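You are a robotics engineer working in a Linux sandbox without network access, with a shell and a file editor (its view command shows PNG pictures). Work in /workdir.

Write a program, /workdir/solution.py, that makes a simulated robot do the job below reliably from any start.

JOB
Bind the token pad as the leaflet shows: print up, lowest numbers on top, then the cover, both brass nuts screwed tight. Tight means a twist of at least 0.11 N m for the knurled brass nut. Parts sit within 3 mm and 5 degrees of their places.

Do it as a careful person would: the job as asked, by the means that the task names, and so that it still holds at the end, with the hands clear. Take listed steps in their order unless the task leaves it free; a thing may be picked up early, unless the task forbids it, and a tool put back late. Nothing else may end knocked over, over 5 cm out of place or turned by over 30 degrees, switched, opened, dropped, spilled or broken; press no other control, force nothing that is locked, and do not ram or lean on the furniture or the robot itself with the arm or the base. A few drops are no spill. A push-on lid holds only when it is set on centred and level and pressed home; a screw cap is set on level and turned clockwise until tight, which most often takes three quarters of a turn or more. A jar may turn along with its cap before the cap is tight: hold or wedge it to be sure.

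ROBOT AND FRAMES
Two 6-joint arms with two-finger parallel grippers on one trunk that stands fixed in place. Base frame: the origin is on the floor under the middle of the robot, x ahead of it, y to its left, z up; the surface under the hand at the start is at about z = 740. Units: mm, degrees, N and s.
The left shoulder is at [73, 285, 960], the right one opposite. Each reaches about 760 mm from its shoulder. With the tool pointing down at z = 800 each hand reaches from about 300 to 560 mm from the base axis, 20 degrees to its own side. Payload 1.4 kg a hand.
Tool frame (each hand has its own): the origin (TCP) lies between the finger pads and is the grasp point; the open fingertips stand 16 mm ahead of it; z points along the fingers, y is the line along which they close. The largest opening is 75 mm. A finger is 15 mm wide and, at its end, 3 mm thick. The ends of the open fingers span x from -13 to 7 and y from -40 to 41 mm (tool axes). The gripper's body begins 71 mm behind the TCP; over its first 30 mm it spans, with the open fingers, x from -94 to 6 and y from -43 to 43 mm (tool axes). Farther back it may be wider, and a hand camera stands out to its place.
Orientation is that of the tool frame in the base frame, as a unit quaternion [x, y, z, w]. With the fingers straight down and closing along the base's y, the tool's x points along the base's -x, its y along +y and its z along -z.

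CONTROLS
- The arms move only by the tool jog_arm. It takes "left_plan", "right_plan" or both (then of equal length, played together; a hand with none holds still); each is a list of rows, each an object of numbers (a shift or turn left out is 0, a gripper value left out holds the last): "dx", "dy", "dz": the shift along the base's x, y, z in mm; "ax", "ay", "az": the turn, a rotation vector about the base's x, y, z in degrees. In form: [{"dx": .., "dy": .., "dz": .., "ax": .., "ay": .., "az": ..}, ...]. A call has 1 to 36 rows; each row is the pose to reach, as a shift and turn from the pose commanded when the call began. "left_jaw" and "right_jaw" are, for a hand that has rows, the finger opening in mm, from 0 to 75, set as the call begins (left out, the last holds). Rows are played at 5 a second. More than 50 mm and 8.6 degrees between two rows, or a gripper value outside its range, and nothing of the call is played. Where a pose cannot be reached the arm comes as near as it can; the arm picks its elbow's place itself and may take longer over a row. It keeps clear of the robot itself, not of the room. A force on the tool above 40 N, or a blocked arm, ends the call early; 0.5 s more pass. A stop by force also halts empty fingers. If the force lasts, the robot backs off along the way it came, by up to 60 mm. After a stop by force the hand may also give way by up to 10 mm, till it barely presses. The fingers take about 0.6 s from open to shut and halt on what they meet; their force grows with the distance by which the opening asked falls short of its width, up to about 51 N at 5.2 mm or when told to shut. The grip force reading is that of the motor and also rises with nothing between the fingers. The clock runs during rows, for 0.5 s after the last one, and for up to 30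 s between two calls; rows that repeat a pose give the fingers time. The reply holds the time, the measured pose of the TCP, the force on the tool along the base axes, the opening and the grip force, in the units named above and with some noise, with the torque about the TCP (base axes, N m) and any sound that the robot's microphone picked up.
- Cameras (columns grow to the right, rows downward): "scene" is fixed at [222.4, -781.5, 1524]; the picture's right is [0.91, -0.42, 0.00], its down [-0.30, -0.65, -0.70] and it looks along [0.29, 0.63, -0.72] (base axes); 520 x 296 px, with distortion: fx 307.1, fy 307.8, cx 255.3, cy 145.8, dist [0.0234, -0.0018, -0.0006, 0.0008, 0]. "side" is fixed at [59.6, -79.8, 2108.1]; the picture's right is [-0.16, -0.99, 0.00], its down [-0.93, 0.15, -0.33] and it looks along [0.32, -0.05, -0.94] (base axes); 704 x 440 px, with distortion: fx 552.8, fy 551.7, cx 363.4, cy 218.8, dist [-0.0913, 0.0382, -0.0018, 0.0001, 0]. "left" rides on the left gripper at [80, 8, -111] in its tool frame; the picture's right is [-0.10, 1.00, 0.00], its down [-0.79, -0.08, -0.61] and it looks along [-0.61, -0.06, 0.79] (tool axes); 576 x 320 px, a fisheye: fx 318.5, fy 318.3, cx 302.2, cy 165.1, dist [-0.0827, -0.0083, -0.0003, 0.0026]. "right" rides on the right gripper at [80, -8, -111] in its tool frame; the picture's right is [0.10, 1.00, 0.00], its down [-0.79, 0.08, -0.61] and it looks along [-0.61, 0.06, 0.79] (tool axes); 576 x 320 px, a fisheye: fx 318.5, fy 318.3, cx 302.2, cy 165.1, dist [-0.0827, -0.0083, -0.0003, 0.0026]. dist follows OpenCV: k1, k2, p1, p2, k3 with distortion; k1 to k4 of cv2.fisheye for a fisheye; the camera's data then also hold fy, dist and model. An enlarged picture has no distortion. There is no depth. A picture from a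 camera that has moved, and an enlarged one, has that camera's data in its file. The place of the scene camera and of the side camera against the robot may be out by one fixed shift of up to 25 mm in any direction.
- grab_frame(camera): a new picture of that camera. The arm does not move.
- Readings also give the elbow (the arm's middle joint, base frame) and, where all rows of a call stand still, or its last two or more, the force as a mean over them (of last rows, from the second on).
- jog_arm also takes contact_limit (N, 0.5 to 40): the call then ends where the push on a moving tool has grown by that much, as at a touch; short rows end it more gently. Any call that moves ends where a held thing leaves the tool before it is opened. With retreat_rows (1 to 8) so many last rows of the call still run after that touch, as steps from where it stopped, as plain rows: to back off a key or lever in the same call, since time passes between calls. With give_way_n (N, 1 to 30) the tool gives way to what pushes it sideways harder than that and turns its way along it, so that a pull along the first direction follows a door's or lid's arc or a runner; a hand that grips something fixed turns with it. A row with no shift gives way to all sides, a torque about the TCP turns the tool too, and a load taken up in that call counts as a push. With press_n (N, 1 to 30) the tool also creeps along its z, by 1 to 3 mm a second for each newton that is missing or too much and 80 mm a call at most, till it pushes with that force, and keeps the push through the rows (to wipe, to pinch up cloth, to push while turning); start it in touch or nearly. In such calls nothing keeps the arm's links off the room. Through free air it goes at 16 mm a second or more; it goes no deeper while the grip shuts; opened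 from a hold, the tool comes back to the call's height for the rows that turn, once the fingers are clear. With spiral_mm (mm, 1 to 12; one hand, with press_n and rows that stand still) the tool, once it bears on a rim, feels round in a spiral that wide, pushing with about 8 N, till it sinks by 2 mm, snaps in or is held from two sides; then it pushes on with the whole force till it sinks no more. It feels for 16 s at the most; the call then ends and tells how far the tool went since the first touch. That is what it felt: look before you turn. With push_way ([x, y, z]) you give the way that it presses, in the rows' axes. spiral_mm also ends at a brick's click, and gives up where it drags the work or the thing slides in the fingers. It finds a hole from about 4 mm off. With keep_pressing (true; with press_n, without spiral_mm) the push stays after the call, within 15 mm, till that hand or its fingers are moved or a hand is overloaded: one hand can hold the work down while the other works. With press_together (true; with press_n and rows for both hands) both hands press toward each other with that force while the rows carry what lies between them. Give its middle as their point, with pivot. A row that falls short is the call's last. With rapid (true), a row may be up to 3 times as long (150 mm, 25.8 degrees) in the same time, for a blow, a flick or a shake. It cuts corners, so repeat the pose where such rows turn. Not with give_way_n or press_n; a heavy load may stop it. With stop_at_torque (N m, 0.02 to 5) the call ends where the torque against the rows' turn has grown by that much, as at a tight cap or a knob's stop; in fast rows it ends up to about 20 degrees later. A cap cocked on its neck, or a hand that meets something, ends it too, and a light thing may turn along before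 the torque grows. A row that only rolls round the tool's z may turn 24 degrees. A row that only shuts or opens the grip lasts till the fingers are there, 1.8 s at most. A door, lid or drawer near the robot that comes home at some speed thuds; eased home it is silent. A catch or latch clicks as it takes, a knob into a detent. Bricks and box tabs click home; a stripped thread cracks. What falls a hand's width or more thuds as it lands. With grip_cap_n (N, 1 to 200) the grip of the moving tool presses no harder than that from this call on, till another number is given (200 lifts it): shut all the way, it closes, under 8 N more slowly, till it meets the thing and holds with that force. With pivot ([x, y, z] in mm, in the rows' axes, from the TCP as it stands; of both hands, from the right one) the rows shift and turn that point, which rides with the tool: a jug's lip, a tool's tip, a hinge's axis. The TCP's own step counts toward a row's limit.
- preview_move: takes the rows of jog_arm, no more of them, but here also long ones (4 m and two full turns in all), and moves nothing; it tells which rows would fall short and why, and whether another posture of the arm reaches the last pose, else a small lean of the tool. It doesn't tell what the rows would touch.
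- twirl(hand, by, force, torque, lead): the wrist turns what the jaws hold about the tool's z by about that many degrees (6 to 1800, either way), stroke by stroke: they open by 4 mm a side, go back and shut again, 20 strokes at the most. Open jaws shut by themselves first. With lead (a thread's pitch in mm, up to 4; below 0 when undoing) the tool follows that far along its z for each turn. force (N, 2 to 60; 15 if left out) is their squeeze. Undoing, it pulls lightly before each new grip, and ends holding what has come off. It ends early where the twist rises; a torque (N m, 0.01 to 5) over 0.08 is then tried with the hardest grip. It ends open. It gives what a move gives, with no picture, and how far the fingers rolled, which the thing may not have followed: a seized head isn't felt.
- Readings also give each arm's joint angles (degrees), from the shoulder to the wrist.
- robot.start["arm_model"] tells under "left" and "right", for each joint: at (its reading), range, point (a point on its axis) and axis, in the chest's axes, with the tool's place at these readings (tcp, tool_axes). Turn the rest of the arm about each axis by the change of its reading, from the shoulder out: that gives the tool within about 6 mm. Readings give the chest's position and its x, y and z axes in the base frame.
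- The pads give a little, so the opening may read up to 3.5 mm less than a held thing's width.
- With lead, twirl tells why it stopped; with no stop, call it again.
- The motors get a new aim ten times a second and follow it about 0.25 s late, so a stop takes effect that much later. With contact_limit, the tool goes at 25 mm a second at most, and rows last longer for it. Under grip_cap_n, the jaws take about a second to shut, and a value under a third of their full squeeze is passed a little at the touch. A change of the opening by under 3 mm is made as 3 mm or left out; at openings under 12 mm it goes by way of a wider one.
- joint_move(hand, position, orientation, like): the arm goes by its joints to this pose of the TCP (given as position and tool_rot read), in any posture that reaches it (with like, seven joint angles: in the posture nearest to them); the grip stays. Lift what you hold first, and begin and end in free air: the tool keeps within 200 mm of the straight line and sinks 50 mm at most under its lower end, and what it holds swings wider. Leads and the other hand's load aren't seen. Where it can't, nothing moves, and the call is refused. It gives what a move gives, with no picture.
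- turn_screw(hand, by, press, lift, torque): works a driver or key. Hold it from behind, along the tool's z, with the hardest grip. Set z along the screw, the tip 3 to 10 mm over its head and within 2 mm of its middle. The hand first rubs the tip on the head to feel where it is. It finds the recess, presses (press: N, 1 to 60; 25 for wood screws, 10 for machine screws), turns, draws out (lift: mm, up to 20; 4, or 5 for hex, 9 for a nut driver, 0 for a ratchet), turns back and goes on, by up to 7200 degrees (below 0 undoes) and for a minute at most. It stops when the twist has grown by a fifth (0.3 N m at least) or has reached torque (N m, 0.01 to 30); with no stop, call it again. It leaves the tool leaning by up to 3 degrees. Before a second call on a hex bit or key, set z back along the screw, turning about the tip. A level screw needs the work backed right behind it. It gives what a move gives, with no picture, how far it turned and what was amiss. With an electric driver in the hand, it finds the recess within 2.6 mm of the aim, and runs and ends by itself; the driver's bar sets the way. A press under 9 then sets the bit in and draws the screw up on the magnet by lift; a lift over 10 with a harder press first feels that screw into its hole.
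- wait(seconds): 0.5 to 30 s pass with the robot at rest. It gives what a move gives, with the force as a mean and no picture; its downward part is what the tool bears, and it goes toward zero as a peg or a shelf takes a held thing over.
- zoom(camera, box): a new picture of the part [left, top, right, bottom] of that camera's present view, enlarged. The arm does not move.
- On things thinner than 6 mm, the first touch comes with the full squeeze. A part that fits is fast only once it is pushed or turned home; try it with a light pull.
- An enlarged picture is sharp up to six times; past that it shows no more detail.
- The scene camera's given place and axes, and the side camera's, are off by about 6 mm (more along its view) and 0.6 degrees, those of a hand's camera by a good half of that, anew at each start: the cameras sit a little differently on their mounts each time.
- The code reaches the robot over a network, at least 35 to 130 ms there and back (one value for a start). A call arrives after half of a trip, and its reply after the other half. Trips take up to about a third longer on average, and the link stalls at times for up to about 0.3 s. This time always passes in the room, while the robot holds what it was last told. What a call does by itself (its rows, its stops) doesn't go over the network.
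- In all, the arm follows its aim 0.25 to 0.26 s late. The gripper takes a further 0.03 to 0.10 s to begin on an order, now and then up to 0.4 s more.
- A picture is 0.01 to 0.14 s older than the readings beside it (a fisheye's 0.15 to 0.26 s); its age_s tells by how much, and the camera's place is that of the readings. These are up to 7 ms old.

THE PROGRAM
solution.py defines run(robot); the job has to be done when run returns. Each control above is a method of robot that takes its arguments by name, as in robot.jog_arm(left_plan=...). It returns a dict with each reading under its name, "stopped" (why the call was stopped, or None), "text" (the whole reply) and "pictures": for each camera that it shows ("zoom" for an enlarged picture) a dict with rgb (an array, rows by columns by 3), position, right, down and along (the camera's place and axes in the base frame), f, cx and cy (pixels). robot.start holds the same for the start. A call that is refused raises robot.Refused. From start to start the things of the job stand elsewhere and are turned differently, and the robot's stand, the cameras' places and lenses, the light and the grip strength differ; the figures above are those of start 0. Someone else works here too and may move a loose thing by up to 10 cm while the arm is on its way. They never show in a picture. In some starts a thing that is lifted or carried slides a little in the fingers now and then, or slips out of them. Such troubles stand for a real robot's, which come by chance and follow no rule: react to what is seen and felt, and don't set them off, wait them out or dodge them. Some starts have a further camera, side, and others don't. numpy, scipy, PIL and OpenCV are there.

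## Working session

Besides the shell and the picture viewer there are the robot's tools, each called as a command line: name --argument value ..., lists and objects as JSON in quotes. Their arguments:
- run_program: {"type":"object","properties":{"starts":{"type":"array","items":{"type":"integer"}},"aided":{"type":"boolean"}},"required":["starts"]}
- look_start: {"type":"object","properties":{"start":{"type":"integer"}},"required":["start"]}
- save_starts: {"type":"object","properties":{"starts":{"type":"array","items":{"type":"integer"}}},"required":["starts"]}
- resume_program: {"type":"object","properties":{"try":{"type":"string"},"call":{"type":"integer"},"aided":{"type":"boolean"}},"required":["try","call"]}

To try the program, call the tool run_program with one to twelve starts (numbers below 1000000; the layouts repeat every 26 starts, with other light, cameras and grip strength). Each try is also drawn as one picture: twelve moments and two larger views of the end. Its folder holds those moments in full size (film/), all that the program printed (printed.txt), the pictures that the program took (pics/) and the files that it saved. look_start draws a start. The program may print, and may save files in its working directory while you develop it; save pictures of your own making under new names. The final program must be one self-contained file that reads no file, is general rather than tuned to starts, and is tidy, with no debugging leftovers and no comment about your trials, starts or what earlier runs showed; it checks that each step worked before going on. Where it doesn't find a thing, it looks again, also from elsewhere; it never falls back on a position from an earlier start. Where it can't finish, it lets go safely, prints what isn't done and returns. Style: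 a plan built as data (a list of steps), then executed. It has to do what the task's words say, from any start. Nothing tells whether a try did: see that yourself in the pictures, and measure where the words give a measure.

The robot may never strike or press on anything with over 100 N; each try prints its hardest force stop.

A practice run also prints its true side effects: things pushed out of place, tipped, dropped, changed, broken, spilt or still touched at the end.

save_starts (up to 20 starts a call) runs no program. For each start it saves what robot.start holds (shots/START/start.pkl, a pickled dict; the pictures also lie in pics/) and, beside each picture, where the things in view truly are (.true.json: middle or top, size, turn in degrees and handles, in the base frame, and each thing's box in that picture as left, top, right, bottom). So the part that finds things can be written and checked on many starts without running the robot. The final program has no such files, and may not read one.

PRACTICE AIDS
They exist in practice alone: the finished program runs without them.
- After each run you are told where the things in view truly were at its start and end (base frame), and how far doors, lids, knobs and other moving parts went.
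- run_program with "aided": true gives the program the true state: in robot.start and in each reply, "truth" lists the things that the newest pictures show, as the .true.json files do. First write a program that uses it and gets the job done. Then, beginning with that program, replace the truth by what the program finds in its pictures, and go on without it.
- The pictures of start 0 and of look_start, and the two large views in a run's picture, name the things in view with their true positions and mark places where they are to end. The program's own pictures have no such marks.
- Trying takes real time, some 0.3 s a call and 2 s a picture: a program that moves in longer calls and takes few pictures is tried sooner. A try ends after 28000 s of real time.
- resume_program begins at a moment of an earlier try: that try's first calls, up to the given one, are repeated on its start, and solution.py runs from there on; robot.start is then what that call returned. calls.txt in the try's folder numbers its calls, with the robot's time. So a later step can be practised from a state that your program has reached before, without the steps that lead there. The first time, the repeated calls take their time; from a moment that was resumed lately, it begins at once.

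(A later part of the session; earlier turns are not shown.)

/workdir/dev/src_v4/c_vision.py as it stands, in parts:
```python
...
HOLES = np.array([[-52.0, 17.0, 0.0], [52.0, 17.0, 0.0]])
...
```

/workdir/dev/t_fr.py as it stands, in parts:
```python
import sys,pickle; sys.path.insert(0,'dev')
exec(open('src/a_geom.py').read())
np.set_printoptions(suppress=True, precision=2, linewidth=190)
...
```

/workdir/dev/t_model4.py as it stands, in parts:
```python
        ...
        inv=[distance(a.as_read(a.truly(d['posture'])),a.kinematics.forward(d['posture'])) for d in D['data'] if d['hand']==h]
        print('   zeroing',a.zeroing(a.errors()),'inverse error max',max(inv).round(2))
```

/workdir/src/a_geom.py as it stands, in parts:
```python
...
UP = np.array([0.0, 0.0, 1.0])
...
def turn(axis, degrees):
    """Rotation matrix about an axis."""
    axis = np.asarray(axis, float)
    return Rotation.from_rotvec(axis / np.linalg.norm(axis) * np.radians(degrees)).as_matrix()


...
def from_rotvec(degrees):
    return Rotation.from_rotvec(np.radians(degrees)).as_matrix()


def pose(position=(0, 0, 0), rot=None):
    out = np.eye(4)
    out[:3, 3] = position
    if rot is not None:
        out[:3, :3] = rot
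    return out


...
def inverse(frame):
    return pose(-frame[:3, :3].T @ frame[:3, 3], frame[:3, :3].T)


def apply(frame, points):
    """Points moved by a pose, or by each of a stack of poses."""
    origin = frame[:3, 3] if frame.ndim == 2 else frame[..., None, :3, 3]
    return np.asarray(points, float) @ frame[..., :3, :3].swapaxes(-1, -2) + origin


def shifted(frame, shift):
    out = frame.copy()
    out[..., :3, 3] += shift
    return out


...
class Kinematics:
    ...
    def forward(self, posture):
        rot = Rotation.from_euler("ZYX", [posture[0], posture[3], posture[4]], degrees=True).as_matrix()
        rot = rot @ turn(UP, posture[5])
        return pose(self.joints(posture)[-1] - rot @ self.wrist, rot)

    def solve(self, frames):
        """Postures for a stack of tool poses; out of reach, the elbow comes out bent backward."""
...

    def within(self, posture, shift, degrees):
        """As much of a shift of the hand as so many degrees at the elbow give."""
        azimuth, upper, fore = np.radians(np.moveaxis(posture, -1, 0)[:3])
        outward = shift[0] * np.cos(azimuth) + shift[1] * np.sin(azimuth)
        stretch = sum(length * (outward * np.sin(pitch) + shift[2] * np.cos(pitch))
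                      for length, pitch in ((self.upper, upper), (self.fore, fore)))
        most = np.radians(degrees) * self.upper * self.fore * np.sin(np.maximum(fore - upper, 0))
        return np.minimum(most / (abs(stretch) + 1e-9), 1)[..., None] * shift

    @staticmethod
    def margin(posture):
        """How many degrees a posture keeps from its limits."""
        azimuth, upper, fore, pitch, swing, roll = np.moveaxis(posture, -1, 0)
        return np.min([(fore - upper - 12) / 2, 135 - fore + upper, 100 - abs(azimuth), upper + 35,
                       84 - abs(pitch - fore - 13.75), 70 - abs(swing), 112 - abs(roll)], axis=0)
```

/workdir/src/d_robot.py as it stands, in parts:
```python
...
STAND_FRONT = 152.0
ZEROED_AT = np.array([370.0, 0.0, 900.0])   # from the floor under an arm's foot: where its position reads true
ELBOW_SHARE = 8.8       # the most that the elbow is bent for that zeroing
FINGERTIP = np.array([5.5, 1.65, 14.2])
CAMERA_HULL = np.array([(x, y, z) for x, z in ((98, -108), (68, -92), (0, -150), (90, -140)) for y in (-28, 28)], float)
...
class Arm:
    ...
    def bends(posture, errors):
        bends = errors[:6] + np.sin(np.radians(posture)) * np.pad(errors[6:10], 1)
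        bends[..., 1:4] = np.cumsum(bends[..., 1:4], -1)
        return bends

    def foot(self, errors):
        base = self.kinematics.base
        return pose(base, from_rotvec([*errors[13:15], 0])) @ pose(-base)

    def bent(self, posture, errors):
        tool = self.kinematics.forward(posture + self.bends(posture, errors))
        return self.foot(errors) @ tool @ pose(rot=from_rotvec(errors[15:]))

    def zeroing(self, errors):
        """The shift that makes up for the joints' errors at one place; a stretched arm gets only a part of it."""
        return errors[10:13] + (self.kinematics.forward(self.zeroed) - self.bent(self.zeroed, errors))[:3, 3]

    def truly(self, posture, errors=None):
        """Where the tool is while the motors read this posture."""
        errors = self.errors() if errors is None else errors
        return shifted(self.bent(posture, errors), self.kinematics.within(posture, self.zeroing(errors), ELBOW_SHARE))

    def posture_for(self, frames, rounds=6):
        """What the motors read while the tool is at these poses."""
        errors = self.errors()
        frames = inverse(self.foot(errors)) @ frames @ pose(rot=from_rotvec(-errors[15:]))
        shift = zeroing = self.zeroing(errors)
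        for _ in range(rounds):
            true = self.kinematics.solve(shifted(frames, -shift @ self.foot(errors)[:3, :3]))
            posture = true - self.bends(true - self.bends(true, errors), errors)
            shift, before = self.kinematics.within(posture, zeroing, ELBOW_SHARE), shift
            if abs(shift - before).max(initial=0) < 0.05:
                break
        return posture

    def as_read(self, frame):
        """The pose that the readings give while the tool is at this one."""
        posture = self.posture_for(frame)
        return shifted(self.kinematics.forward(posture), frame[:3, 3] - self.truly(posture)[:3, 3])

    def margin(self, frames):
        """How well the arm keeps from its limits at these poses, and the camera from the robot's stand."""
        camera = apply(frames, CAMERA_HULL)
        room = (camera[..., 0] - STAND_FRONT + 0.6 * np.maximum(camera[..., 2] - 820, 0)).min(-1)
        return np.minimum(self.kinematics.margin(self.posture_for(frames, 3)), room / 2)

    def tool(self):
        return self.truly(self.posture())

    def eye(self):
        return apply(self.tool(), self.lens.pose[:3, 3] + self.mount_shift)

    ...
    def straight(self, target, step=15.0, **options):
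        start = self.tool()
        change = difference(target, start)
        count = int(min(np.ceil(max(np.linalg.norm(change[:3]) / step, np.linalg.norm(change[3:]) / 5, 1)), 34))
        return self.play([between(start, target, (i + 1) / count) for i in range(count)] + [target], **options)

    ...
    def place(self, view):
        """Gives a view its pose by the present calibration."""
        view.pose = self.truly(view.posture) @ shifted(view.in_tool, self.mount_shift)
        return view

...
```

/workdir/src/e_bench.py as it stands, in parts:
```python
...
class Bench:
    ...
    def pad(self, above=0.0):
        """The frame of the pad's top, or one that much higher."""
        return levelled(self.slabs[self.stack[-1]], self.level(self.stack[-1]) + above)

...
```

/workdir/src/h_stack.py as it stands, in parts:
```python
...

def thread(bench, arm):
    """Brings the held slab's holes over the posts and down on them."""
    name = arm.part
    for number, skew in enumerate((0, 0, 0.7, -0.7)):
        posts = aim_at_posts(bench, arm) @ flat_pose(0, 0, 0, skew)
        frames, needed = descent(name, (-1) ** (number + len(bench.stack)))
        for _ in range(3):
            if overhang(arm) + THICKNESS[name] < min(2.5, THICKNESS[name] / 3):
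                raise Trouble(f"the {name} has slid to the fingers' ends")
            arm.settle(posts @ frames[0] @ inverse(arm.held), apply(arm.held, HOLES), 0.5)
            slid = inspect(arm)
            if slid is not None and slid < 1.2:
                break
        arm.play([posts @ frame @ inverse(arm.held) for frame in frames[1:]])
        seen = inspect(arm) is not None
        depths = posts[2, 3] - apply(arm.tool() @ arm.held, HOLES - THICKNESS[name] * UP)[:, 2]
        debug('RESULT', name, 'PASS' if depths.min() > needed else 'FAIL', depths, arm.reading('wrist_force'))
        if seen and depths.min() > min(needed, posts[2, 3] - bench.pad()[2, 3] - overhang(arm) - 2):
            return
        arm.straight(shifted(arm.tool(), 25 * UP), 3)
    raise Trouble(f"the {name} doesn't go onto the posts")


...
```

```bash
cd /workdir && python3 - <<'P'
def sub(f, a, b):
    s=open(f).read(); assert s.count(a)==1, (f, a, s.count(a)); open(f,'w').write(s.replace(a,b))
d='src/d_robot.py'
s=open(d).read(); i=s.index('    def foot(self, errors):'); j=s.index('    def as_read(self, frame):')
s=s[:i]+'''    def bent(self, posture, errors):
        return self.kinematics.forward(posture + self.bends(posture, errors)) @ pose(rot=from_rotvec(errors[15:]))

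    def foot(self, errors):
        """The tilt and shift of the whole arm that make up for its joints' errors at one place."""
        tilt = pose(self.kinematics.base, from_rotvec([*errors[13:15], 0])) @ pose(-self.kinematics.base)
        miss = self.kinematics.forward(self.zeroed) - tilt @ self.bent(self.zeroed, errors)
        return shifted(tilt, errors[10:13] + miss[:3, 3])

    def truly(self, posture, errors=None):
        """Where the tool is while the motors read this posture."""
        errors = self.errors() if errors is None else errors
        return self.kinematics.within(posture, self.foot(errors), ELBOW_SHARE) @ self.bent(posture, errors)

    def posture_for(self, frames, rounds=6):
        """What the motors read while the tool is at these poses."""
        errors = self.errors()
        frames = frames @ pose(rot=from_rotvec(-errors[15:]))
        part = whole = inverse(self.foot(errors))
        for _ in range(rounds):
            true = self.kinematics.solve(part @ frames)
            posture = true - self.bends(true - self.bends(true, errors), errors)
            part, before = self.kinematics.within(posture, whole, ELBOW_SHARE), part
            if np.allclose(part, before, atol=0.05):
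                break
        return posture

'''+s[j:]
s=s.replace('ELBOW_SHARE = 8.8       # the most that the elbow is bent for that zeroing','ELBOW_SHARE = 8.5       # the most of that zeroing that falls on the elbow: a stretched arm gets only a part')
open(d,'w').write(s)
a='src/a_geom.py'
s=open(a).read(); i=s.index('    def within(self'); j=s.index('    @staticmethod\n    def margin')
s=s[:i]+'''    def within(self, posture, motion, degrees):
        """As much of a small motion of the whole arm as so many degrees at the elbow stand in for."""
        azimuth, upper, fore = np.radians(np.moveaxis(posture, -1, 0)[:3])
        x, y, z = apply(motion, self.base) - self.base
        stretch = sum(length * ((x * np.cos(azimuth) + y * np.sin(azimuth)) * np.sin(pitch) + z * np.cos(pitch))
                      for length, pitch in ((self.upper, upper), (self.fore, fore)))
        most = np.radians(degrees) * self.upper * self.fore * np.sin(np.maximum(fore - upper, 0))
        return np.eye(4) + np.minimum(most / (abs(stretch) + 1e-9), 1)[..., None, None] * (motion - np.eye(4))

'''+s[j:]
open(a,'w').write(s)
P
cd dev && sed -i "s/a.zeroing(a.errors())/apply(a.foot(a.errors()),a.kinematics.base)-a.kinematics.base/" t_model4.py && python3 t_model4.py && time python3 t_plan.py | cut -c1-150
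```

```text
47 27 obs 0.02 s each; anew 5
   left 60 36 mean [ 0.51 -0.02 -0.09] sd [0.53 0.53 0.44 0.13 0.15 0.25] max [1.43 1.3  1.45]
   left 0 13 mean [ 0.99 -0.62 -0.25] sd [0.42 0.78 0.59 0.1  0.11 0.29] max [1.62 2.34 1.22]
   zeroing [12.37 -3.44 -1.25] inverse error max 0.05
   right 60 30 mean [ 0.37 -0.2   0.08] sd [0.47 0.55 0.43 0.13 0.11 0.24] max [1.01 1.44 1.24]
   right 0 20 mean [-0.66  2.27  1.53] sd [1.14 1.33 1.2  0.13 0.11 0.27] max [4.4  4.91 4.47]
   zeroing [25.74  2.18 -2.94] inverse error max 0.13
33 23 obs 0.02 s each; anew 6
   left 60 28 mean [ 0.35 -0.12 -0.19] sd [2.07 1.36 1.82 0.38 0.22 0.25] max [10.98  7.03  9.59]
   left 0 21 mean [ 0.22 -0.17  0.18] sd [0.59 0.88 0.28 0.14 0.11 0.19] max [1.2  2.04 0.67]
   zeroing [-5.06 -0.73  0.52] inverse error max 0.0
   right 60 30 mean [-0.11 -0.02 -0.14] sd [0.41 0.59 0.39 0.14 0.15 0.2 ] max [1.17 1.31 1.26]
   right 0 15 mean [0.59 1.   0.36] sd [0.63 0.98 0.49 0.1  0.11 0.17] max [1.48 2.85 1.18]
   zeroing [16.53  4.24 -2.14] inverse error max 0.04
43 27 obs 0.02 s each; anew 5
   left 60 37 mean [ 0.2  -0.63  0.07] sd [0.53 0.4  0.38 0.12 0.16 0.26] max [1.25 1.53 0.96]
   left 0 12 mean [ 0.33 -0.49  0.52] sd [0.35 0.32 0.39 0.07 0.18 0.25] max [0.74 0.96 0.99]
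   zeroing [ 6.79 -1.45  0.2 ] inverse error max 0.0
   right 60 33 mean [ 0.48 -0.43 -0.35] sd [0.6  0.69 0.57 0.16 0.08 0.37] max [2.06 1.75 1.78]
   right 0 16 mean [ 0.27 -0.5   0.08] sd [0.64 0.58 0.67 0.08 0.23 0.35] max [1.34 1.29 1.29]
   zeroing [10.52 -6.07 -2.85] inverse error max 0.0
42 30 obs 0.02 s each; anew 5
   left 60 34 mean [ 0.25 -1.65 -0.03] sd [0.44 0.46 0.28 0.14 0.16 0.22] max [0.96 2.66 0.83]
   left 0 19 mean [ 0.16 -1.42 -0.  ] sd [0.27 0.55 0.46 0.09 0.14 0.21] max [0.86 3.2  0.83]
   zeroing [ 1.24 -6.63 -2.57] inverse error max 0.0
   right 60 40 mean [ 0.21 -1.69  0.15] sd [0.49 0.4  0.36 0.09 0.17 0.23] max [1.02 2.62 0.89]
   right 0 17 mean [ 0.23 -1.81  0.62] sd [0.51 0.41 0.46 0.13 0.17 0.28] max [0.97 2.39 1.62]
   zeroing [ 0.58 -4.67  0.46] inverse error max 0.0
 0 board [ 492. -178.] cost 63 -> [ 490. -210.] turn 177 c0 bl:R45R16 gr:R0 ye:R0 pi:R8 co:R45s-14R0 nu:L38R0 nu:R45R0 6s
 1 board [453.  80.] cost inf -> [400. 120.] turn 64 c1 bl:L38L0 gr:R10s14L0 ye:L0 pi:R0L0 co:L45L0 nu:L0 nu:L45L0 8s
 2 board [ 316. -337.] cost 24 bl:R0 gr:R0 ye:R8 pi:R45s-27R8 co:R45R0 nu:L28R0 nu:R28R0 8s
 3 board [437. -53.] cost inf -> [430. -60.] turn 92 c0 bl:L38R0 gr:R0 ye:L16 pi:R8 co:R45R0 nu:L0R0 nu:R0 4s
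 4 board [ 306. -128.] cost 1 bl:L45s14R0 gr:R16 ye:L8 pi:R10R0 co:R45s-14R0 nu:L0R0 nu:R0 6s
 5 board [401. -98.] cost 0 bl:L38R0 gr:R16 ye:L16 pi:R10R0 co:L38R0 nu:L45R0 nu:R0 4s
 6 board [480. -13.] cost inf -> [430.  60.] turn -112 c0 bl:L8 gr:L16 ye:L0 pi:R16 co:R45s-14L0 nu:L0 nu:R0L0 4s
 7 board [ 545. -218.] cost inf -> [ 430. -210.] turn 78 c0 bl:L47l4s23R0 gr:R0 ye:L20R0 pi:R0 co:L45R0 nu:L0R0 nu:R28R0 7s
 8 board [374. -71.] cost 7 bl:L8 gr:R0R0 ye:L16 pi:R45R0 co:R16 nu:L28R0 nu:R0 4s
 9 board [509. -59.] cost inf -> [400.  30.] turn -59 c0 bl:L16 gr:R0R8 ye:L8 pi:R45s27R16 co:L45L0 nu:R0 nu:R0L0 6s
10 board [ 576. -226.] cost inf -> [ 460. -120.] turn -113 c0 bl:R0 gr:R0 ye:L10R0 pi:R0 co:L45R0 nu:R15R0 nu:R0 5s
11 board [ 426. -150.] cost 12 bl:L45s27R0 gr:R0 ye:L0R0 pi:R8 co:R45R0 nu:L0R0 nu:R38R0 6s
12 board [336.   1.] cost 0 bl:L16 gr:R0R0 ye:L0 pi:R45R0 co:L45L0 nu:L28L0 nu:R0 7s
13 board [472. -68.] cost inf -> [400. -30.] turn -40 c0 bl:L10L8 gr:R0 ye:R16 pi:R45R0 co:R45s-14R0 nu:L0R0 nu:R0 6s
14 board [ 482. -190.] cost 38 -> [ 460. -180.] turn -147 c0 bl:L45R0 gr:R0 ye:R8 pi:R45s-27R0 co:L45s14R0 nu:R0 nu:R0 7s
15 board [ 400. -106.] cost 9 bl:L45R0 gr:R0R0 ye:L8 pi:R45R0 co:R45s-27R0 nu:R0 nu:R38R0 6s
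16 board [519. -85.] cost inf -> [ 460. -270.] turn 136 c0 bl:R16 gr:R0 ye:R0 pi:R16 co:R45s-14R0 nu:L0R0 nu:R45R0 6s
17 board [516. -98.] cost inf -> [400. -90.] turn -81 c0 bl:L16 gr:R0R0 ye:R16 pi:R0 co:R49l7s19R0 nu:L0R0 nu:R0 5s
18 board [434. 162.] cost 13 bl:L38L0 gr:R0L0 ye:R0L0 pi:R45L0 co:R30L0 nu:L0 nu:R28L0 8s
19 board [485.  65.] cost inf -> [430.  60.] turn -168 c0 bl:L38L0 gr:R16 ye:L0 pi:R38L0 co:L45L0 nu:L0 nu:L0 5s
20 board [478. -94.] cost inf -> [ 460. -120.] turn -26 c0 bl:L45s27R0 gr:R0 ye:L0R0 pi:R16 co:R45s-27R0 nu:R0 nu:R0 5s
21 board [463.   4.] cost inf -> [ 430. -240.] turn -109 c0 bl:L30R0 gr:R0 ye:L0R0 pi:R45s-27R0 co:R45R0 nu:L0R0 nu:R0 8s
22 board [ 463. -104.] cost inf -> [430. -90.] turn 56 c0 bl:L38R0 gr:R0 ye:R16 pi:R16 co:R8 nu:L0R0 nu:R0 3s
23 board [424. 137.] cost 15 bl:L16 gr:R0L0 ye:L0 pi:R45s27L0 co:R45s-14L0 nu:L38L0 nu:R0L0 7s
24 board [ 498. -142.] cost inf -> [ 460. -120.] turn -147 c0 bl:L20R8 gr:R0 ye:R0 pi:R0 co:R45s-14R0 nu:L45R0 nu:R0 5s
25 board [474. 164.] cost inf -> [430. 180.] turn -53 c0 bl:L30L0 gr:R0L0 ye:L45L0 pi:R10L0 co:R45L0 nu:L0 nu:R38L0 9s
real	2m32.530s
user	2m24.983s
sys	0m7.639s
```

```bash
cd /workdir && for d in runs/038_* runs/040_*; do case $d in *start47) continue;; esac; awk -v d=${d#runs/} '/RESULT.*FAIL/{f=$0; next} /posts/{if(f){print d, f, "->", $0; f=""}}' $d/dbg.txt; done | sed 's/  */ /g' | cut -c1-170 | head -20; grep -h "RESULT.*PASS" runs/038_*/dbg.txt runs/040_*/dbg.txt | wc -l
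```

```text
038_start0 239 RESULT green FAIL [1.01 1. ] [ 1.9 -0.1 6.6] -> 246 posts 103.82309059906326 [ 0.33 0.03 -0.29]
038_start0 252 RESULT green FAIL [0.91 1.62] [ 1.1 -0.4 7.9] -> 259 posts 103.78057755232298 [ 0.02 -0.19 -0.33]
038_start13 416 RESULT cover FAIL [ 0.03 -0.06] [ 0.2 -1. 4. ] -> 423 posts 103.98698257869167 [-0.26 0.52 -0.02]
038_start5 139 RESULT blue FAIL [0.89 0.85] [1.1 1.9 7.6] -> 146 posts 103.47865229971791 [-0.1 0.16 -0.78]
038_start5 228 RESULT yellow FAIL [0.61 0.65] [-1.6 2. 4.4] -> 235 posts 104.47715562512543 [0.31 0.2 0.58]
040_start43 145 RESULT blue FAIL [1.33 1.02] [ 0. -0.1 4.7] -> 152 posts 104.15560011047275 [-0.28 -0.4 0.22]
040_start44 399 RESULT cover FAIL [3.2 2.42] [-0.1 -0.4 0.6] -> 406 posts 103.90533670145948 [-0.19 -0.19 -0.14]
80
```

```bash
cd /workdir && python3 - <<'P'
def sub(f, a, b):
    s=open(f).read(); assert s.count(a)==1, (f, a, s.count(a)); open(f,'w').write(s.replace(a,b))
a='src/a_geom.py'
s=open(a).read(); i=s.index('    def within(self'); j=s.index('    @staticmethod\n    def margin')
s=s[:i]+'''    def elbow_need(self, posture, motion):
        """By how many degrees the elbow has to bend to stand in for a small motion of the whole arm."""
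        azimuth, upper, fore = np.radians(np.moveaxis(posture, -1, 0)[:3])
        x, y, z = apply(motion, self.base) - self.base
        stretch = sum(length * ((x * np.cos(azimuth) + y * np.sin(azimuth)) * np.sin(pitch) + z * np.cos(pitch))
                      for length, pitch in ((self.upper, upper), (self.fore, fore)))
        return np.degrees(abs(stretch) / (self.upper * self.fore * np.sin(np.maximum(fore - upper, 0.01))))

'''+s[j:]
open(a,'w').write(s)
d='src/d_robot.py'
sub(d,'''    def truly(self, posture, errors=None):''','''    def granted(self, posture, motion):
        """As much of a motion of the foot as the arm gets in this posture."""
        share = ELBOW_SHARE / np.maximum(self.kinematics.elbow_need(posture, motion), ELBOW_SHARE)
        return np.eye(4) + share[..., None, None] * (motion - np.eye(4))

    def truly(self, posture, errors=None):''')
sub(d,'self.kinematics.within(posture, self.foot(errors), ELBOW_SHARE)','self.granted(posture, self.foot(errors))')
sub(d,'self.kinematics.within(posture, whole, ELBOW_SHARE)','self.granted(posture, whole)')
sub(d,'''        """How well the arm keeps from its limits at these poses, and the camera from the robot's stand."""
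        camera = apply(frames, CAMERA_HULL)
        room = (camera[..., 0] - STAND_FRONT + 0.6 * np.maximum(camera[..., 2] - 820, 0)).min(-1)
        return np.minimum(self.kinematics.margin(self.posture_for(frames, 3)), room / 2)
''','''        """How well the arm keeps from its limits at these poses, and the camera from the robot's stand.
        Where the arm gets only a part of its zeroing, it counts as near a limit."""
        camera, posture = apply(frames, CAMERA_HULL), self.posture_for(frames, 3)
        room = (camera[..., 0] - STAND_FRONT + 0.6 * np.maximum(camera[..., 2] - 820, 0)).min(-1)
        spare = ELBOW_SHARE - self.kinematics.elbow_need(posture, self.foot(self.errors()))
        return np.min([self.kinematics.margin(posture), room / 2, np.maximum(14 + 4 * spare, 6)], 0)
''')
h='src/h_stack.py'
sub(h,'''def thread(bench, arm):''','''def back_out(arm, depths):
    """Takes the slab off the posts with its deeper end first, lest it jam there and lift the pad."""
    high, low = apply(arm.tool() @ arm.held, HOLES)[np.argsort(depths)]
    angle = 1.4 * np.degrees(np.ptp(depths) / np.linalg.norm(low - high))
    arm.straight(pose(high, turn(np.cross(low - high, UP), angle)) @ pose(-high) @ arm.tool(), 1.5)
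    arm.straight(shifted(arm.tool(), 25 * UP), 3)


def thread(bench, arm):''')
sub(h,'''            return
        arm.straight(shifted(arm.tool(), 25 * UP), 3)
''','''            return
        back_out(arm, depths)
''')
P
cd dev && python3 t_model4.py | head -8; cd .. && ./mk.sh
```

```text
47 27 obs 0.02 s each; anew 5
   left 60 36 mean [ 0.51 -0.02 -0.09] sd [0.53 0.53 0.44 0.13 0.15 0.25] max [1.43 1.3  1.45]
   left 0 13 mean [ 0.99 -0.62 -0.25] sd [0.42 0.78 0.59 0.1  0.11 0.29] max [1.62 2.34 1.22]
   zeroing [12.37 -3.44 -1.25] inverse error max 0.05
   right 60 30 mean [ 0.37 -0.2   0.08] sd [0.47 0.55 0.43 0.13 0.11 0.24] max [1.01 1.44 1.24]
   right 0 20 mean [-0.66  2.27  1.53] sd [1.14 1.33 1.2  0.13 0.11 0.27] max [4.4  4.91 4.47]
   zeroing [25.74  2.18 -2.94] inverse error max 0.13
33 23 obs 0.02 s each; anew 6
```

run_program --starts '[47,45,30,32,38,40,48,49,50,51]'

```text
start 47: the program ran to its end; ended at 1808 s after 1023 calls; force stops 0; side effects: none; picture: runs/047_start47/film.png
truly, at the start (base frame, mm): back board middle [463.0, 4.0, 767.0], turned -91.0 degrees; blue token wad middle [619.0, 367.0, 745.0], turned -17.0 degrees; green token wad middle [333.0, -40.0, 745.0], turned -103.0 degrees; yellow token wad middle [376.0, 205.0, 745.0], turned -62.0 degrees; pink token wad middle [644.0, -168.0, 745.0], turned 90.0 degrees; red pad cover middle [603.0, 35.0, 755.0], turned -103.0 degrees; knurled brass nut middle [512.0, 199.0, 745.0], turned -40.0 degrees; knurled brass nut middle [411.0, -136.0, 745.0], turned 117.0 degrees; cover rest middle [603.0, 35.0, 747.0], turned -103.0 degrees
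truly, at the end (base frame, mm): back board middle [438.0, 99.0, 767.0], turned 13.0 degrees; blue token wad middle [438.0, 99.0, 749.0], turned 14.0 degrees; green token wad middle [438.0, 99.0, 759.0], turned 14.0 degrees; yellow token wad middle [438.0, 99.0, 769.0], turned 14.0 degrees; pink token wad middle [438.0, 99.0, 779.0], turned 14.0 degrees; red pad cover middle [438.0, 99.0, 785.0], turned 14.0 degrees; knurled brass nut middle [384.0, 104.0, 792.0], turned -133.0 degrees; knurled brass nut middle [485.0, 128.0, 792.0], turned -90.0 degrees
Trouble: the nut isn't down on the cover
Done: the pad is bound
real 2581 calls 1023

start 45: the program ran to its end; ended at 808 s after 518 calls; force stops 0; side effects: none; picture: runs/047_start45/film.png
truly, at the start (base frame, mm): back board middle [485.0, 65.0, 767.0], turned -132.0 degrees; blue token wad middle [615.0, 340.0, 745.0], turned -54.0 degrees; green token wad middle [364.0, -203.0, 745.0], turned -73.0 degrees; yellow token wad middle [404.0, 311.0, 745.0], turned -74.0 degrees; pink token wad middle [617.0, -106.0, 745.0], turned 44.0 degrees; red pad cover middle [635.0, 130.0, 755.0], turned -62.0 degrees; knurled brass nut middle [490.0, 337.0, 745.0], turned -36.0 degrees; knurled brass nut middle [254.0, 30.0, 745.0], turned -75.0 degrees
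truly, at the end (base frame, mm): back board middle [402.0, 87.0, 767.0], turned 60.0 degrees; blue token wad middle [401.0, 86.0, 749.0], turned 60.0 degrees; green token wad middle [403.0, 87.0, 759.0], turned 60.0 degrees; yellow token wad middle [401.0, 86.0, 785.0], turned 60.0 degrees; pink token wad middle [617.0, -106.0, 745.0], turned 44.0 degrees; red pad cover middle [635.0, 130.0, 755.0], turned -62.0 degrees; knurled brass nut middle [490.0, 337.0, 745.0], turned -36.0 degrees; knurled brass nut middle [254.0, 30.0, 745.0], turned -75.0 degrees
Trouble: the board slipped from the left hand
Trouble: the yellow slipped from the left hand
Trouble: the yellow is nowhere to be seen
Trouble: the yellow is nowhere to be seen
Trouble: the yellow is nowhere to be seen
Trouble: the yellow isn't where it was
Trouble: the yellow is nowhere to be seen
Trouble: the yellow is nowhere to be seen
Trouble: the yellow is nowhere to be seen
Not done: put the yellow wad on the posts; put the pink wad on the posts; put the cover on; screw the first nut tight; screw the second nut tight
real 840 calls 518

start 30: the program ran to its end; ended at 1568 s after 885 calls; force stops 0; side effects: none; picture: runs/047_start30/film.png
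truly, at the start (base frame, mm): back board middle [306.0, -128.0, 767.0], turned -129.0 degrees; blue token wad middle [628.0, 156.0, 745.0], turned -88.0 degrees; green token wad middle [553.0, -471.0, 745.0], turned 143.0 degrees; yellow token wad middle [435.0, 115.0, 745.0], turned 90.0 degrees; pink token wad middle [576.0, -175.0, 745.0], turned 118.0 degrees; red pad cover middle [610.0, -10.0, 755.0], turned -90.0 degrees; knurled brass nut middle [457.0, 386.0, 745.0], turned 126.0 degrees; knurled brass nut middle [457.0, -80.0, 745.0], turned -7.0 degrees
truly, at the end (base frame, mm): back board middle [328.0, -113.0, 767.0], turned -146.0 degrees; blue token wad middle [328.0, -114.0, 749.0], turned -146.0 degrees; green token wad middle [328.0, -114.0, 759.0], turned -146.0 degrees; yellow token wad middle [328.0, -113.0, 769.0], turned -146.0 degrees; pink token wad middle [328.0, -113.0, 779.0], turned -146.0 degrees; red pad cover middle [328.0, -113.0, 785.0], turned -146.0 degrees; knurled brass nut middle [295.0, -156.0, 792.0], turned -95.0 degrees; knurled brass nut middle [381.0, -98.0, 792.0], turned -45.0 degrees
Trouble: the blue isn't where it was
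Trouble: the posts can't be made out
Done: the pad is bound
real 2247 calls 885

start 32: the program ran to its end; ended at 1788 s after 994 calls; force stops 0; side effects: none; picture: runs/047_start32/film.png
truly, at the start (base frame, mm): back board middle [480.0, -13.0, 767.0], turned 172.0 degrees; blue token wad middle [525.0, 298.0, 745.0], turned -128.0 degrees; green token wad middle [345.0, -125.0, 745.0], turned -98.0 degrees; yellow token wad middle [348.0, 117.0, 745.0], turned -135.0 degrees; pink token wad middle [599.0, -290.0, 745.0], turned -52.0 degrees; red pad cover middle [634.0, 21.0, 755.0], turned -103.0 degrees; knurled brass nut middle [570.0, 187.0, 745.0], turned -154.0 degrees; knurled brass nut middle [509.0, -147.0, 745.0], turned 101.0 degrees; cover rest middle [634.0, 21.0, 747.0], turned -103.0 degrees
truly, at the end (base frame, mm): back board middle [446.0, 61.0, 767.0], turned 22.0 degrees; blue token wad middle [446.0, 61.0, 749.0], turned 22.0 degrees; green token wad middle [446.0, 61.0, 759.0], turned 22.0 degrees; yellow token wad middle [446.0, 61.0, 769.0], turned 22.0 degrees; pink token wad middle [446.0, 61.0, 779.0], turned 22.0 degrees; red pad cover middle [446.0, 61.0, 785.0], turned 22.0 degrees; knurled brass nut middle [392.0, 57.0, 792.0], turned -59.0 degrees; knurled brass nut middle [488.0, 96.0, 792.0], turned 19.0 degrees
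Trouble: the nut isn't down on the cover
Done: the pad is bound
real 2575 calls 994

start 38: the program ran to its end; ended at 1328 s after 735 calls; force stops 0; side effects: none; picture: runs/047_start38/film.png
truly, at the start (base frame, mm): back board middle [336.0, 1.0, 767.0], turned 27.0 degrees; blue token wad middle [597.0, 194.0, 745.0], turned -41.0 degrees; green token wad middle [425.0, -122.0, 745.0], turned -169.0 degrees; yellow token wad middle [402.0, 300.0, 745.0], turned 76.0 degrees; pink token wad middle [609.0, -202.0, 745.0], turned 81.0 degrees; red pad cover middle [602.0, 26.0, 755.0], turned -79.0 degrees; knurled brass nut middle [516.0, 16.0, 745.0], turned -52.0 degrees; knurled brass nut middle [543.0, -395.0, 745.0], turned -86.0 degrees; cover rest middle [602.0, 26.0, 747.0], turned -79.0 degrees
truly, at the end (base frame, mm): back board middle [337.0, -20.0, 767.0], turned 32.0 degrees; blue token wad middle [337.0, -20.0, 749.0], turned 32.0 degrees; green token wad middle [337.0, -20.0, 759.0], turned 32.0 degrees; yellow token wad middle [336.0, -20.0, 769.0], turned 32.0 degrees; pink token wad middle [336.0, -21.0, 788.0], turned 32.0 degrees; red pad cover middle [280.0, -147.0, 741.0], turned 20.0 degrees; knurled brass nut middle [516.0, 16.0, 745.0], turned -52.0 degrees; knurled brass nut middle [543.0, -395.0, 745.0], turned -86.0 degrees
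Trouble: the yellow isn't where it was
Trouble: the cover doesn't lie flat on the pad
Trouble: the cover doesn't lie flat on the pad
Trouble: the posts can't be made out
Trouble: the posts can't be made out
Trouble: the fingers don't get down beside the cover
Trouble: the fingers don't get down beside the cover
Trouble: the fingers don't get down beside the cover
Trouble: the fingers don't get down beside the cover
Not done: put the cover on; screw the first nut tight; screw the second nut tight
real 1589 calls 735

start 40: the program ran to its end; ended at 1479 s after 845 calls; force stops 0; side effects: none; picture: runs/047_start40/film.png
truly, at the start (base frame, mm): back board middle [482.0, -190.0, 767.0], turned -93.0 degrees; blue token wad middle [665.0, 80.0, 745.0], turned 161.0 degrees; green token wad middle [489.0, -477.0, 745.0], turned -71.0 degrees; yellow token wad middle [337.0, -20.0, 745.0], turned 11.0 degrees; pink token wad middle [628.0, -400.0, 745.0], turned 72.0 degrees; red pad cover middle [607.0, -90.0, 755.0], turned -80.0 degrees; knurled brass nut middle [485.0, -43.0, 745.0], turned -89.0 degrees; knurled brass nut middle [465.0, -328.0, 745.0], turned 79.0 degrees
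truly, at the end (base frame, mm): back board middle [450.0, -173.0, 767.0], turned 113.0 degrees; blue token wad middle [450.0, -173.0, 749.0], turned 113.0 degrees; green token wad middle [451.0, -173.0, 759.0], turned 113.0 degrees; yellow token wad middle [450.0, -174.0, 769.0], turned 113.0 degrees; pink token wad middle [450.0, -173.0, 779.0], turned 113.0 degrees; red pad cover middle [450.0, -174.0, 785.0], turned 113.0 degrees; knurled brass nut middle [414.0, -132.0, 792.0], turned -145.0 degrees; knurled brass nut middle [455.0, -228.0, 792.0], turned 135.0 degrees
Done: the pad is bound
real 2096 calls 845

start 48: the program ran to its end; ended at 1673 s after 923 calls; force stops 0; side effects: none; picture: runs/047_start48/film.png
truly, at the start (base frame, mm): back board middle [463.0, -104.0, 767.0], turned 64.0 degrees; blue token wad middle [603.0, 103.0, 745.0], turned -25.0 degrees; green token wad middle [368.0, -287.0, 745.0], turned -88.0 degrees; yellow token wad middle [394.0, 68.0, 745.0], turned -170.0 degrees; pink token wad middle [615.0, -313.0, 745.0], turned -148.0 degrees; red pad cover middle [572.0, -116.0, 755.0], turned -89.0 degrees; knurled brass nut middle [466.0, 321.0, 745.0], turned 39.0 degrees; knurled brass nut middle [307.0, -362.0, 745.0], turned -15.0 degrees
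truly, at the end (base frame, mm): back board middle [462.0, -64.0, 767.0], turned 86.0 degrees; blue token wad middle [461.0, -64.0, 749.0], turned 87.0 degrees; green token wad middle [461.0, -65.0, 759.0], turned 87.0 degrees; yellow token wad middle [461.0, -65.0, 769.0], turned 86.0 degrees; pink token wad middle [461.0, -65.0, 779.0], turned 86.0 degrees; red pad cover middle [462.0, -65.0, 785.0], turned 86.0 degrees; knurled brass nut middle [448.0, -11.0, 792.0], turned 123.0 degrees; knurled brass nut middle [441.0, -115.0, 792.0], turned -111.0 degrees; cover rest middle [572.0, -116.0, 747.0], turned -89.0 degrees
Trouble: the pink isn't where it was
Done: the pad is bound
real 2464 calls 923

start 49: the program ran to its end; ended at 1642 s after 923 calls; force stops 0; side effects: none; picture: runs/047_start49/film.png
truly, at the start (base frame, mm): back board middle [424.0, 137.0, 767.0], turned 173.0 degrees; blue token wad middle [481.0, 21.0, 745.0], turned -154.0 degrees; green token wad middle [419.0, -198.0, 745.0], turned -147.0 degrees; yellow token wad middle [373.0, 333.0, 745.0], turned -151.0 degrees; pink token wad middle [683.0, -328.0, 745.0], turned -71.0 degrees; red pad cover middle [615.0, 12.0, 755.0], turned -91.0 degrees; knurled brass nut middle [667.0, 318.0, 745.0], turned 22.0 degrees; knurled brass nut middle [359.0, -381.0, 745.0], turned -68.0 degrees; cover rest middle [615.0, 12.0, 747.0], turned -91.0 degrees
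truly, at the end (base frame, mm): back board middle [413.0, 143.0, 767.0], turned 75.0 degrees; blue token wad middle [413.0, 142.0, 749.0], turned 75.0 degrees; green token wad middle [413.0, 143.0, 759.0], turned 75.0 degrees; yellow token wad middle [412.0, 142.0, 769.0], turned 75.0 degrees; pink token wad middle [413.0, 143.0, 779.0], turned 75.0 degrees; red pad cover middle [412.0, 142.0, 785.0], turned 75.0 degrees; knurled brass nut middle [383.0, 97.0, 792.0], turned 83.0 degrees; knurled brass nut middle [410.0, 197.0, 792.0], turned -32.0 degrees
Trouble: the blue isn't where it was
Done: the pad is bound
real 2246 calls 923

start 50: the program ran to its end; ended at 1588 s after 893 calls; force stops 0; side effects: none; picture: runs/047_start50/film.png
truly, at the start (base frame, mm): back board middle [498.0, -142.0, 767.0], turned -93.0 degrees; blue token wad middle [523.0, 46.0, 745.0], turned -15.0 degrees; green token wad middle [316.0, -178.0, 745.0], turned 153.0 degrees; yellow token wad middle [271.0, -7.0, 745.0], turned 85.0 degrees; pink token wad middle [526.0, -451.0, 745.0], turned -103.0 degrees; red pad cover middle [621.0, -182.0, 755.0], turned -89.0 degrees; knurled brass nut middle [681.0, 51.0, 745.0], turned -55.0 degrees; knurled brass nut middle [305.0, -348.0, 745.0], turned 10.0 degrees
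truly, at the end (base frame, mm): back board middle [479.0, -104.0, 767.0], turned 107.0 degrees; blue token wad middle [480.0, -105.0, 749.0], turned 107.0 degrees; green token wad middle [480.0, -105.0, 759.0], turned 107.0 degrees; yellow token wad middle [479.0, -105.0, 769.0], turned 107.0 degrees; pink token wad middle [479.0, -105.0, 779.0], turned 107.0 degrees; red pad cover middle [480.0, -105.0, 785.0], turned 107.0 degrees; knurled brass nut middle [479.0, -159.0, 792.0], turned -37.0 degrees; knurled brass nut middle [448.0, -60.0, 792.0], turned 86.0 degrees; cover rest middle [621.0, -182.0, 747.0], turned -89.0 degrees
Done: the pad is bound
real 2274 calls 893

start 51: the program ran to its end; ended at 1612 s after 928 calls; force stops 0; side effects: none; picture: runs/047_start51/film.png
truly, at the start (base frame, mm): back board middle [474.0, 164.0, 767.0], turned -167.0 degrees; blue token wad middle [550.0, 17.0, 745.0], turned 177.0 degrees; green token wad middle [476.0, -229.0, 745.0], turned -41.0 degrees; yellow token wad middle [716.0, 185.0, 745.0], turned 2.0 degrees; pink token wad middle [451.0, -70.0, 745.0], turned 3.0 degrees; red pad cover middle [623.0, -130.0, 755.0], turned -111.0 degrees; knurled brass nut middle [480.0, 245.0, 745.0], turned 122.0 degrees; knurled brass nut middle [653.0, -278.0, 745.0], turned -62.0 degrees
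truly, at the end (base frame, mm): back board middle [425.0, 147.0, 767.0], turned 90.0 degrees; blue token wad middle [425.0, 146.0, 749.0], turned 90.0 degrees; green token wad middle [425.0, 146.0, 759.0], turned 90.0 degrees; yellow token wad middle [425.0, 146.0, 769.0], turned 90.0 degrees; pink token wad middle [425.0, 147.0, 779.0], turned 91.0 degrees; red pad cover middle [425.0, 147.0, 785.0], turned 91.0 degrees; knurled brass nut middle [409.0, 95.0, 792.0], turned -163.0 degrees; knurled brass nut middle [408.0, 199.0, 792.0], turned 155.0 degrees
Done: the pad is bound
real 2275 calls 928
```

```bash
cd /workdir; grep -n "" runs/047_start38/dbg.txt | awk -F: '{print $2":"$3}' | grep -A200 "move pink True" | grep -v -E "round|settle" | sed 's/  */ /g' | cut -c1-170 | sed -n '8,50p'
```

```text
270 fit right pink True [1. 1. 0.7 0.59 1. 1. ] [ 516.31 -270.81 826.83] -39.75 tilt 1.08 []:
270 inhand [-0.49 -0.74 0.12 -0.11 -0.15 0.16]:
273 fit right pink True [0.88 1. 0.7 0.59 1. 1. ] [385.26 -67.89 850.72] 26.63 tilt 1.02 []:
273 inhand [ 0.52 -0.07 -0.03 -0.09 0.03 0.03]:
276 fit right yellow True [0.58 1. 0.91 0.23 0.56 0.75] [331.92 -10.12 773.96] 26.89 tilt 0.13 [0.88 1. ]:
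276 cal right yellow False [-0.91 -0.26 0.26 -0.06 -0.12 -0.24] 0.7:
279 fit right pink True [0.96 1. 0.73 0.55 1. 1. ] [381.61 -70.82 842.92] 26.87 tilt 0.29 []:
279 inhand [-0.08 -0.29 0.08 -0.02 -0.08 -0.1 ]:
281 posts 104.16598239885147 [0.46 0.43 0.25]:
284 close [-0.14 0.34 -0. ] [ 9.76 -30.31 -0.52] [ 0.12 0.48 -0.87]:
289 fit right pink True [1. 1. 0.68 0.61 1. 1. ] [333.44 -9.15 810.91] 27.42 tilt 5.99 []:
289 inhand [0.08 0.33 0.27 0.02 0.01 0.15]:
293 fit right pink True [1. 1. 0.7 0.5 0.44 0.62] [333.06 -9.52 785.7 ] 27.36 tilt 0.92 []:
293 inhand [-0.23 0.12 -0.17 0.08 0.01 -0.07]:
293 RESULT pink PASS [18.78 19.92] [ 1.7 1.2 -0.9]:
294 lowered [-0.05 0.21 0.48 0.04 0.21 -0.06] [1. 1.8 0. ]:
295 sink 2.5 [ 0. -0. -0.4] [0.8 0.9 1.3]:
300 fit right pink True [1. 1. 1. 1. 0.62 0.69] [333.41 -9.56 783.84] 27.32 tilt 0.22 [0.95 0.64]:
300 cal right pink False [-193.46 337.18 116.25 0.59 -5.82 67.01] 93322.1:
300 cal right pink True [-0. 0. 0.14 -0.07 -0.21 -0. ] 0.3:
300 seat pink [-0.07 0.17] 0.21364982387519696 True:
300 seat pink [-0.07 0.17] 0.21364982387519696 True:
300 seat pink [-0.07 0.17] 0.21364982387519696 True:
301 CHECKPOINT pink5 301:
305 fit left cover True [1. 0.96 0.95 0.89 1. 1. ] [601.54 24.13 758.13] -78.43 tilt 0.44 [0.97 1. ]:
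305 seat cover [-28.25 -28.67] 0.44232788679133833 False:
305 move cover False left 61 grip [-46.36 0. 11.26] 360 45 to [460. 150. 743.] -60:
308 fit left cover True [1. 1. 1. 1. 1. 0.94] [603.21 24.64 756.32] -78.57 tilt 0.3 [0.92 1. ]:
312 fit left cover True [1. 1. 1. 1. 1. 1.] [603.02 24.42 756.45] -78.63 tilt 0.43 [0.95 0.97]:
313 at grasp [ 1.49 -0.13 1.36 0.32 0.01 0.06] [0.5 0.1 1.1]:
314 shut [ 0.11 -0.23 -2.64 0.15 -0.05 -0.01] 53.0 19.6:
318 fit left cover True [1. 0.62 0.59 0.7 0.81 1. ] [600.96 24.08 825.3 ] -78.45 tilt 0.42 []:
318 inhand [ 0.67 0.29 0.53 -0.03 -0. 0.22]:
321 fit left cover True [1. 0.17 0.61 0.7 0.88 1. ] [461.9 149.21 831.61] -60.15 tilt 0.53 []:
321 inhand [ 0.84 -0.32 -0.29 -0.16 -0.05 -0.06]:
323 lowered [ 0.14 0.15 -0.22 0.02 0.14 -0.02] [0.6 0.4 1.5]:
328 fit left cover True [1. 1. 1. 1. 1. 1.] [459.5 152.36 742.85] -59.84 tilt 0.26 [0.95 1. ]:
328 move cover True left 0 grip [ 0. 0. 12.5] 360 0 to [333.42 -9.57 786.7 ] 27:
331 fit left cover True [1. 1. 1. 1. 1. 1.] [458.69 151.36 742.68] -59.95 tilt 0.19 [0.94 1. ]:
335 fit left cover True [1. 1. 1. 1. 0.88 1. ] [458.63 151.04 742.56] -59.94 tilt 0.09 [0.95 1. ]:
336 at grasp [ 0.66 -0.48 1.23 0.24 0.06 -0.26] [-0.9 0.6 0.6]:
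337 shut [ 1.33 -0.45 0.94 0.34 0.01 0.26] 53.0 18.2:
342 fit left cover True [1. 1. 0.64 0.73 0.88 0.94] [456.19 153.27 820. ] -59.74 tilt 0.5 []:
```

```bash
cd /workdir && grep -B14 -A22 "yellow slipped" runs/047_start45/dbg.txt | sed 's/  */ /g' | cut -c1-170 | head -50
```

```text
237 cal left yellow False [ 0.03 1.58 -0.34 0.02 -0.16 0.18] 2.6
238 at grasp [ 1.8 -0.44 0.34 0.14 -0.29 -0.09] [-0.1 -1.2 0.9]
239 shut [ 1.01 -0.44 -1.12 0.08 -0.38 -0.19] 53.5 16.5
243 fit left yellow True [0.96 1. 0.64 0.66 1. 1. ] [403.99 311.85 826.99] -73.73 tilt 0.42 []
243 inhand [ 0.23 0.77 -0.05 -0. -0.01 -0.14]
246 fit left yellow True [1. 1. 0.68 0.68 1. 1. ] [482.54 46.06 819.94] 60.02 tilt 1.34 []
246 inhand [-0.5 -0.22 -2.71 0.01 -0.89 -0.1 ]
247 round [361.95 48.09 795. ] tilt 0.0 score 0.83 found 1.0 err 0.069
248 round [414.36 137.99 795. ] tilt 0.0 score 0.87 found 1.0 err 0.042
248 posts 104.06405287995082 [ 1.48 -1.76 0.09]
251 round [361.72 47.84 795.09] tilt 0.0 score 0.87 found 1.0 err 0.048
251 close [-0.28 -0.21 -0. ] [ 20.12 -20.3 4.15] [-0.11 0.31 -0.95]
252 settle True [ 1.18 -0.26 1.4 0.93 -0.1 1.27]
253 settle False [-0.07 -0.6 -0.27 -0.17 -0.55 -0.24]
Trouble: the yellow slipped from the left hand
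258 fit left yellow False [0. 0.21 0. 0.93 0. 0. ] [419.92 89.83 749.28] 59.22 tilt 0.95 [0.54 0. ]
260 fit left yellow False [0. 0.12 0. 0.95 0. 0. ] [419.87 89.09 749.41] 61.15 tilt 1.94 [0.54 0.11]
263 fit left yellow False [0.17 0.42 0. 0.89 0.19 0.19] [415.71 71.27 739.74] 62.01 tilt 6.2 [0.53 0.31]
265 fit left yellow False [0.17 0.38 0. 0.91 0.19 0. ] [415.51 70.53 738.24] 63.3 tilt 5.98 [0.53 0.28]
268 fit left yellow False [0.71 0.08 0. 0.86 0. 0. ] [416.18 74.09 740.66] 61.6 tilt 2.7 [0.51 0.44]
270 fit left yellow False [0.58 0.12 0. 0.86 0. 0. ] [410.55 77.67 750.51] 61.95 tilt 3.05 [0.52 0.47]
293 fit right yellow False [0.12 0.12 0.98 0.02 0.06 0.31] [443.54 125. 713.12] -121.36 tilt 4.61 [0.66 0.28]
297 fit right yellow True [0.04 0.08 1. 1. 0.06 0.06] [437.37 133.04 721.54] 59.97 tilt 5.2 [0.79 0. ]
301 fit right yellow True [0.12 0.08 0.86 0.95 0.25 0.12] [403.84 92.46 782.87] -119.98 tilt 0.48 [0.91 0.03]
Trouble: the yellow is nowhere to be seen
327 fit right yellow False [0.12 0.04 0.86 0. 0.25 0.19] [447.29 134.08 717.47] -121.86 tilt 5.6 [0.69 0.14]
331 fit right yellow True [0.17 0.04 0.98 1. 0.06 0.06] [436.22 132.06 723.67] -120.02 tilt 6.1 [0.79 0.14]
335 fit right yellow True [0.04 0.12 0.86 0.95 0.25 0.25] [404.49 94.1 780.13] -120.02 tilt 1.78 [0.92 0.06]
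Trouble: the yellow is nowhere to be seen
361 fit right yellow False [0.12 0.08 0.98 0. 0.25 0. ] [426.33 111.09 737.38] -122.55 tilt 8.02 [0.67 0.22]
365 fit right yellow True [0.12 0.12 1. 1. 0.12 0.19] [438. 133.66 723.52] -120.08 tilt 1.54 [0.79 0.19]
369 fit right yellow True [0.04 0.08 0.89 0.98 0.25 0.19] [405.39 95.53 779.4 ] -120.02 tilt 2.64 [0.92 0.14]
Trouble: the yellow is nowhere to be seen
394 fit right yellow True [0.08 0.04 0.93 0.89 0.31 0.19] [459.81 137.46 688.22] -120.63 tilt 2.24 [0.66 0.28]
394 cal right yellow False [ 55.86 -169.3 -67.19 -2.6 -0.53 -46.72] 37608.5
394 cal right yellow True [ -0.17 0.2 -61.86 -2.22 0.31 0.03] 1268.7
394 seat yellow [-87.09 -83.35] 2.2354196885516795 False
```

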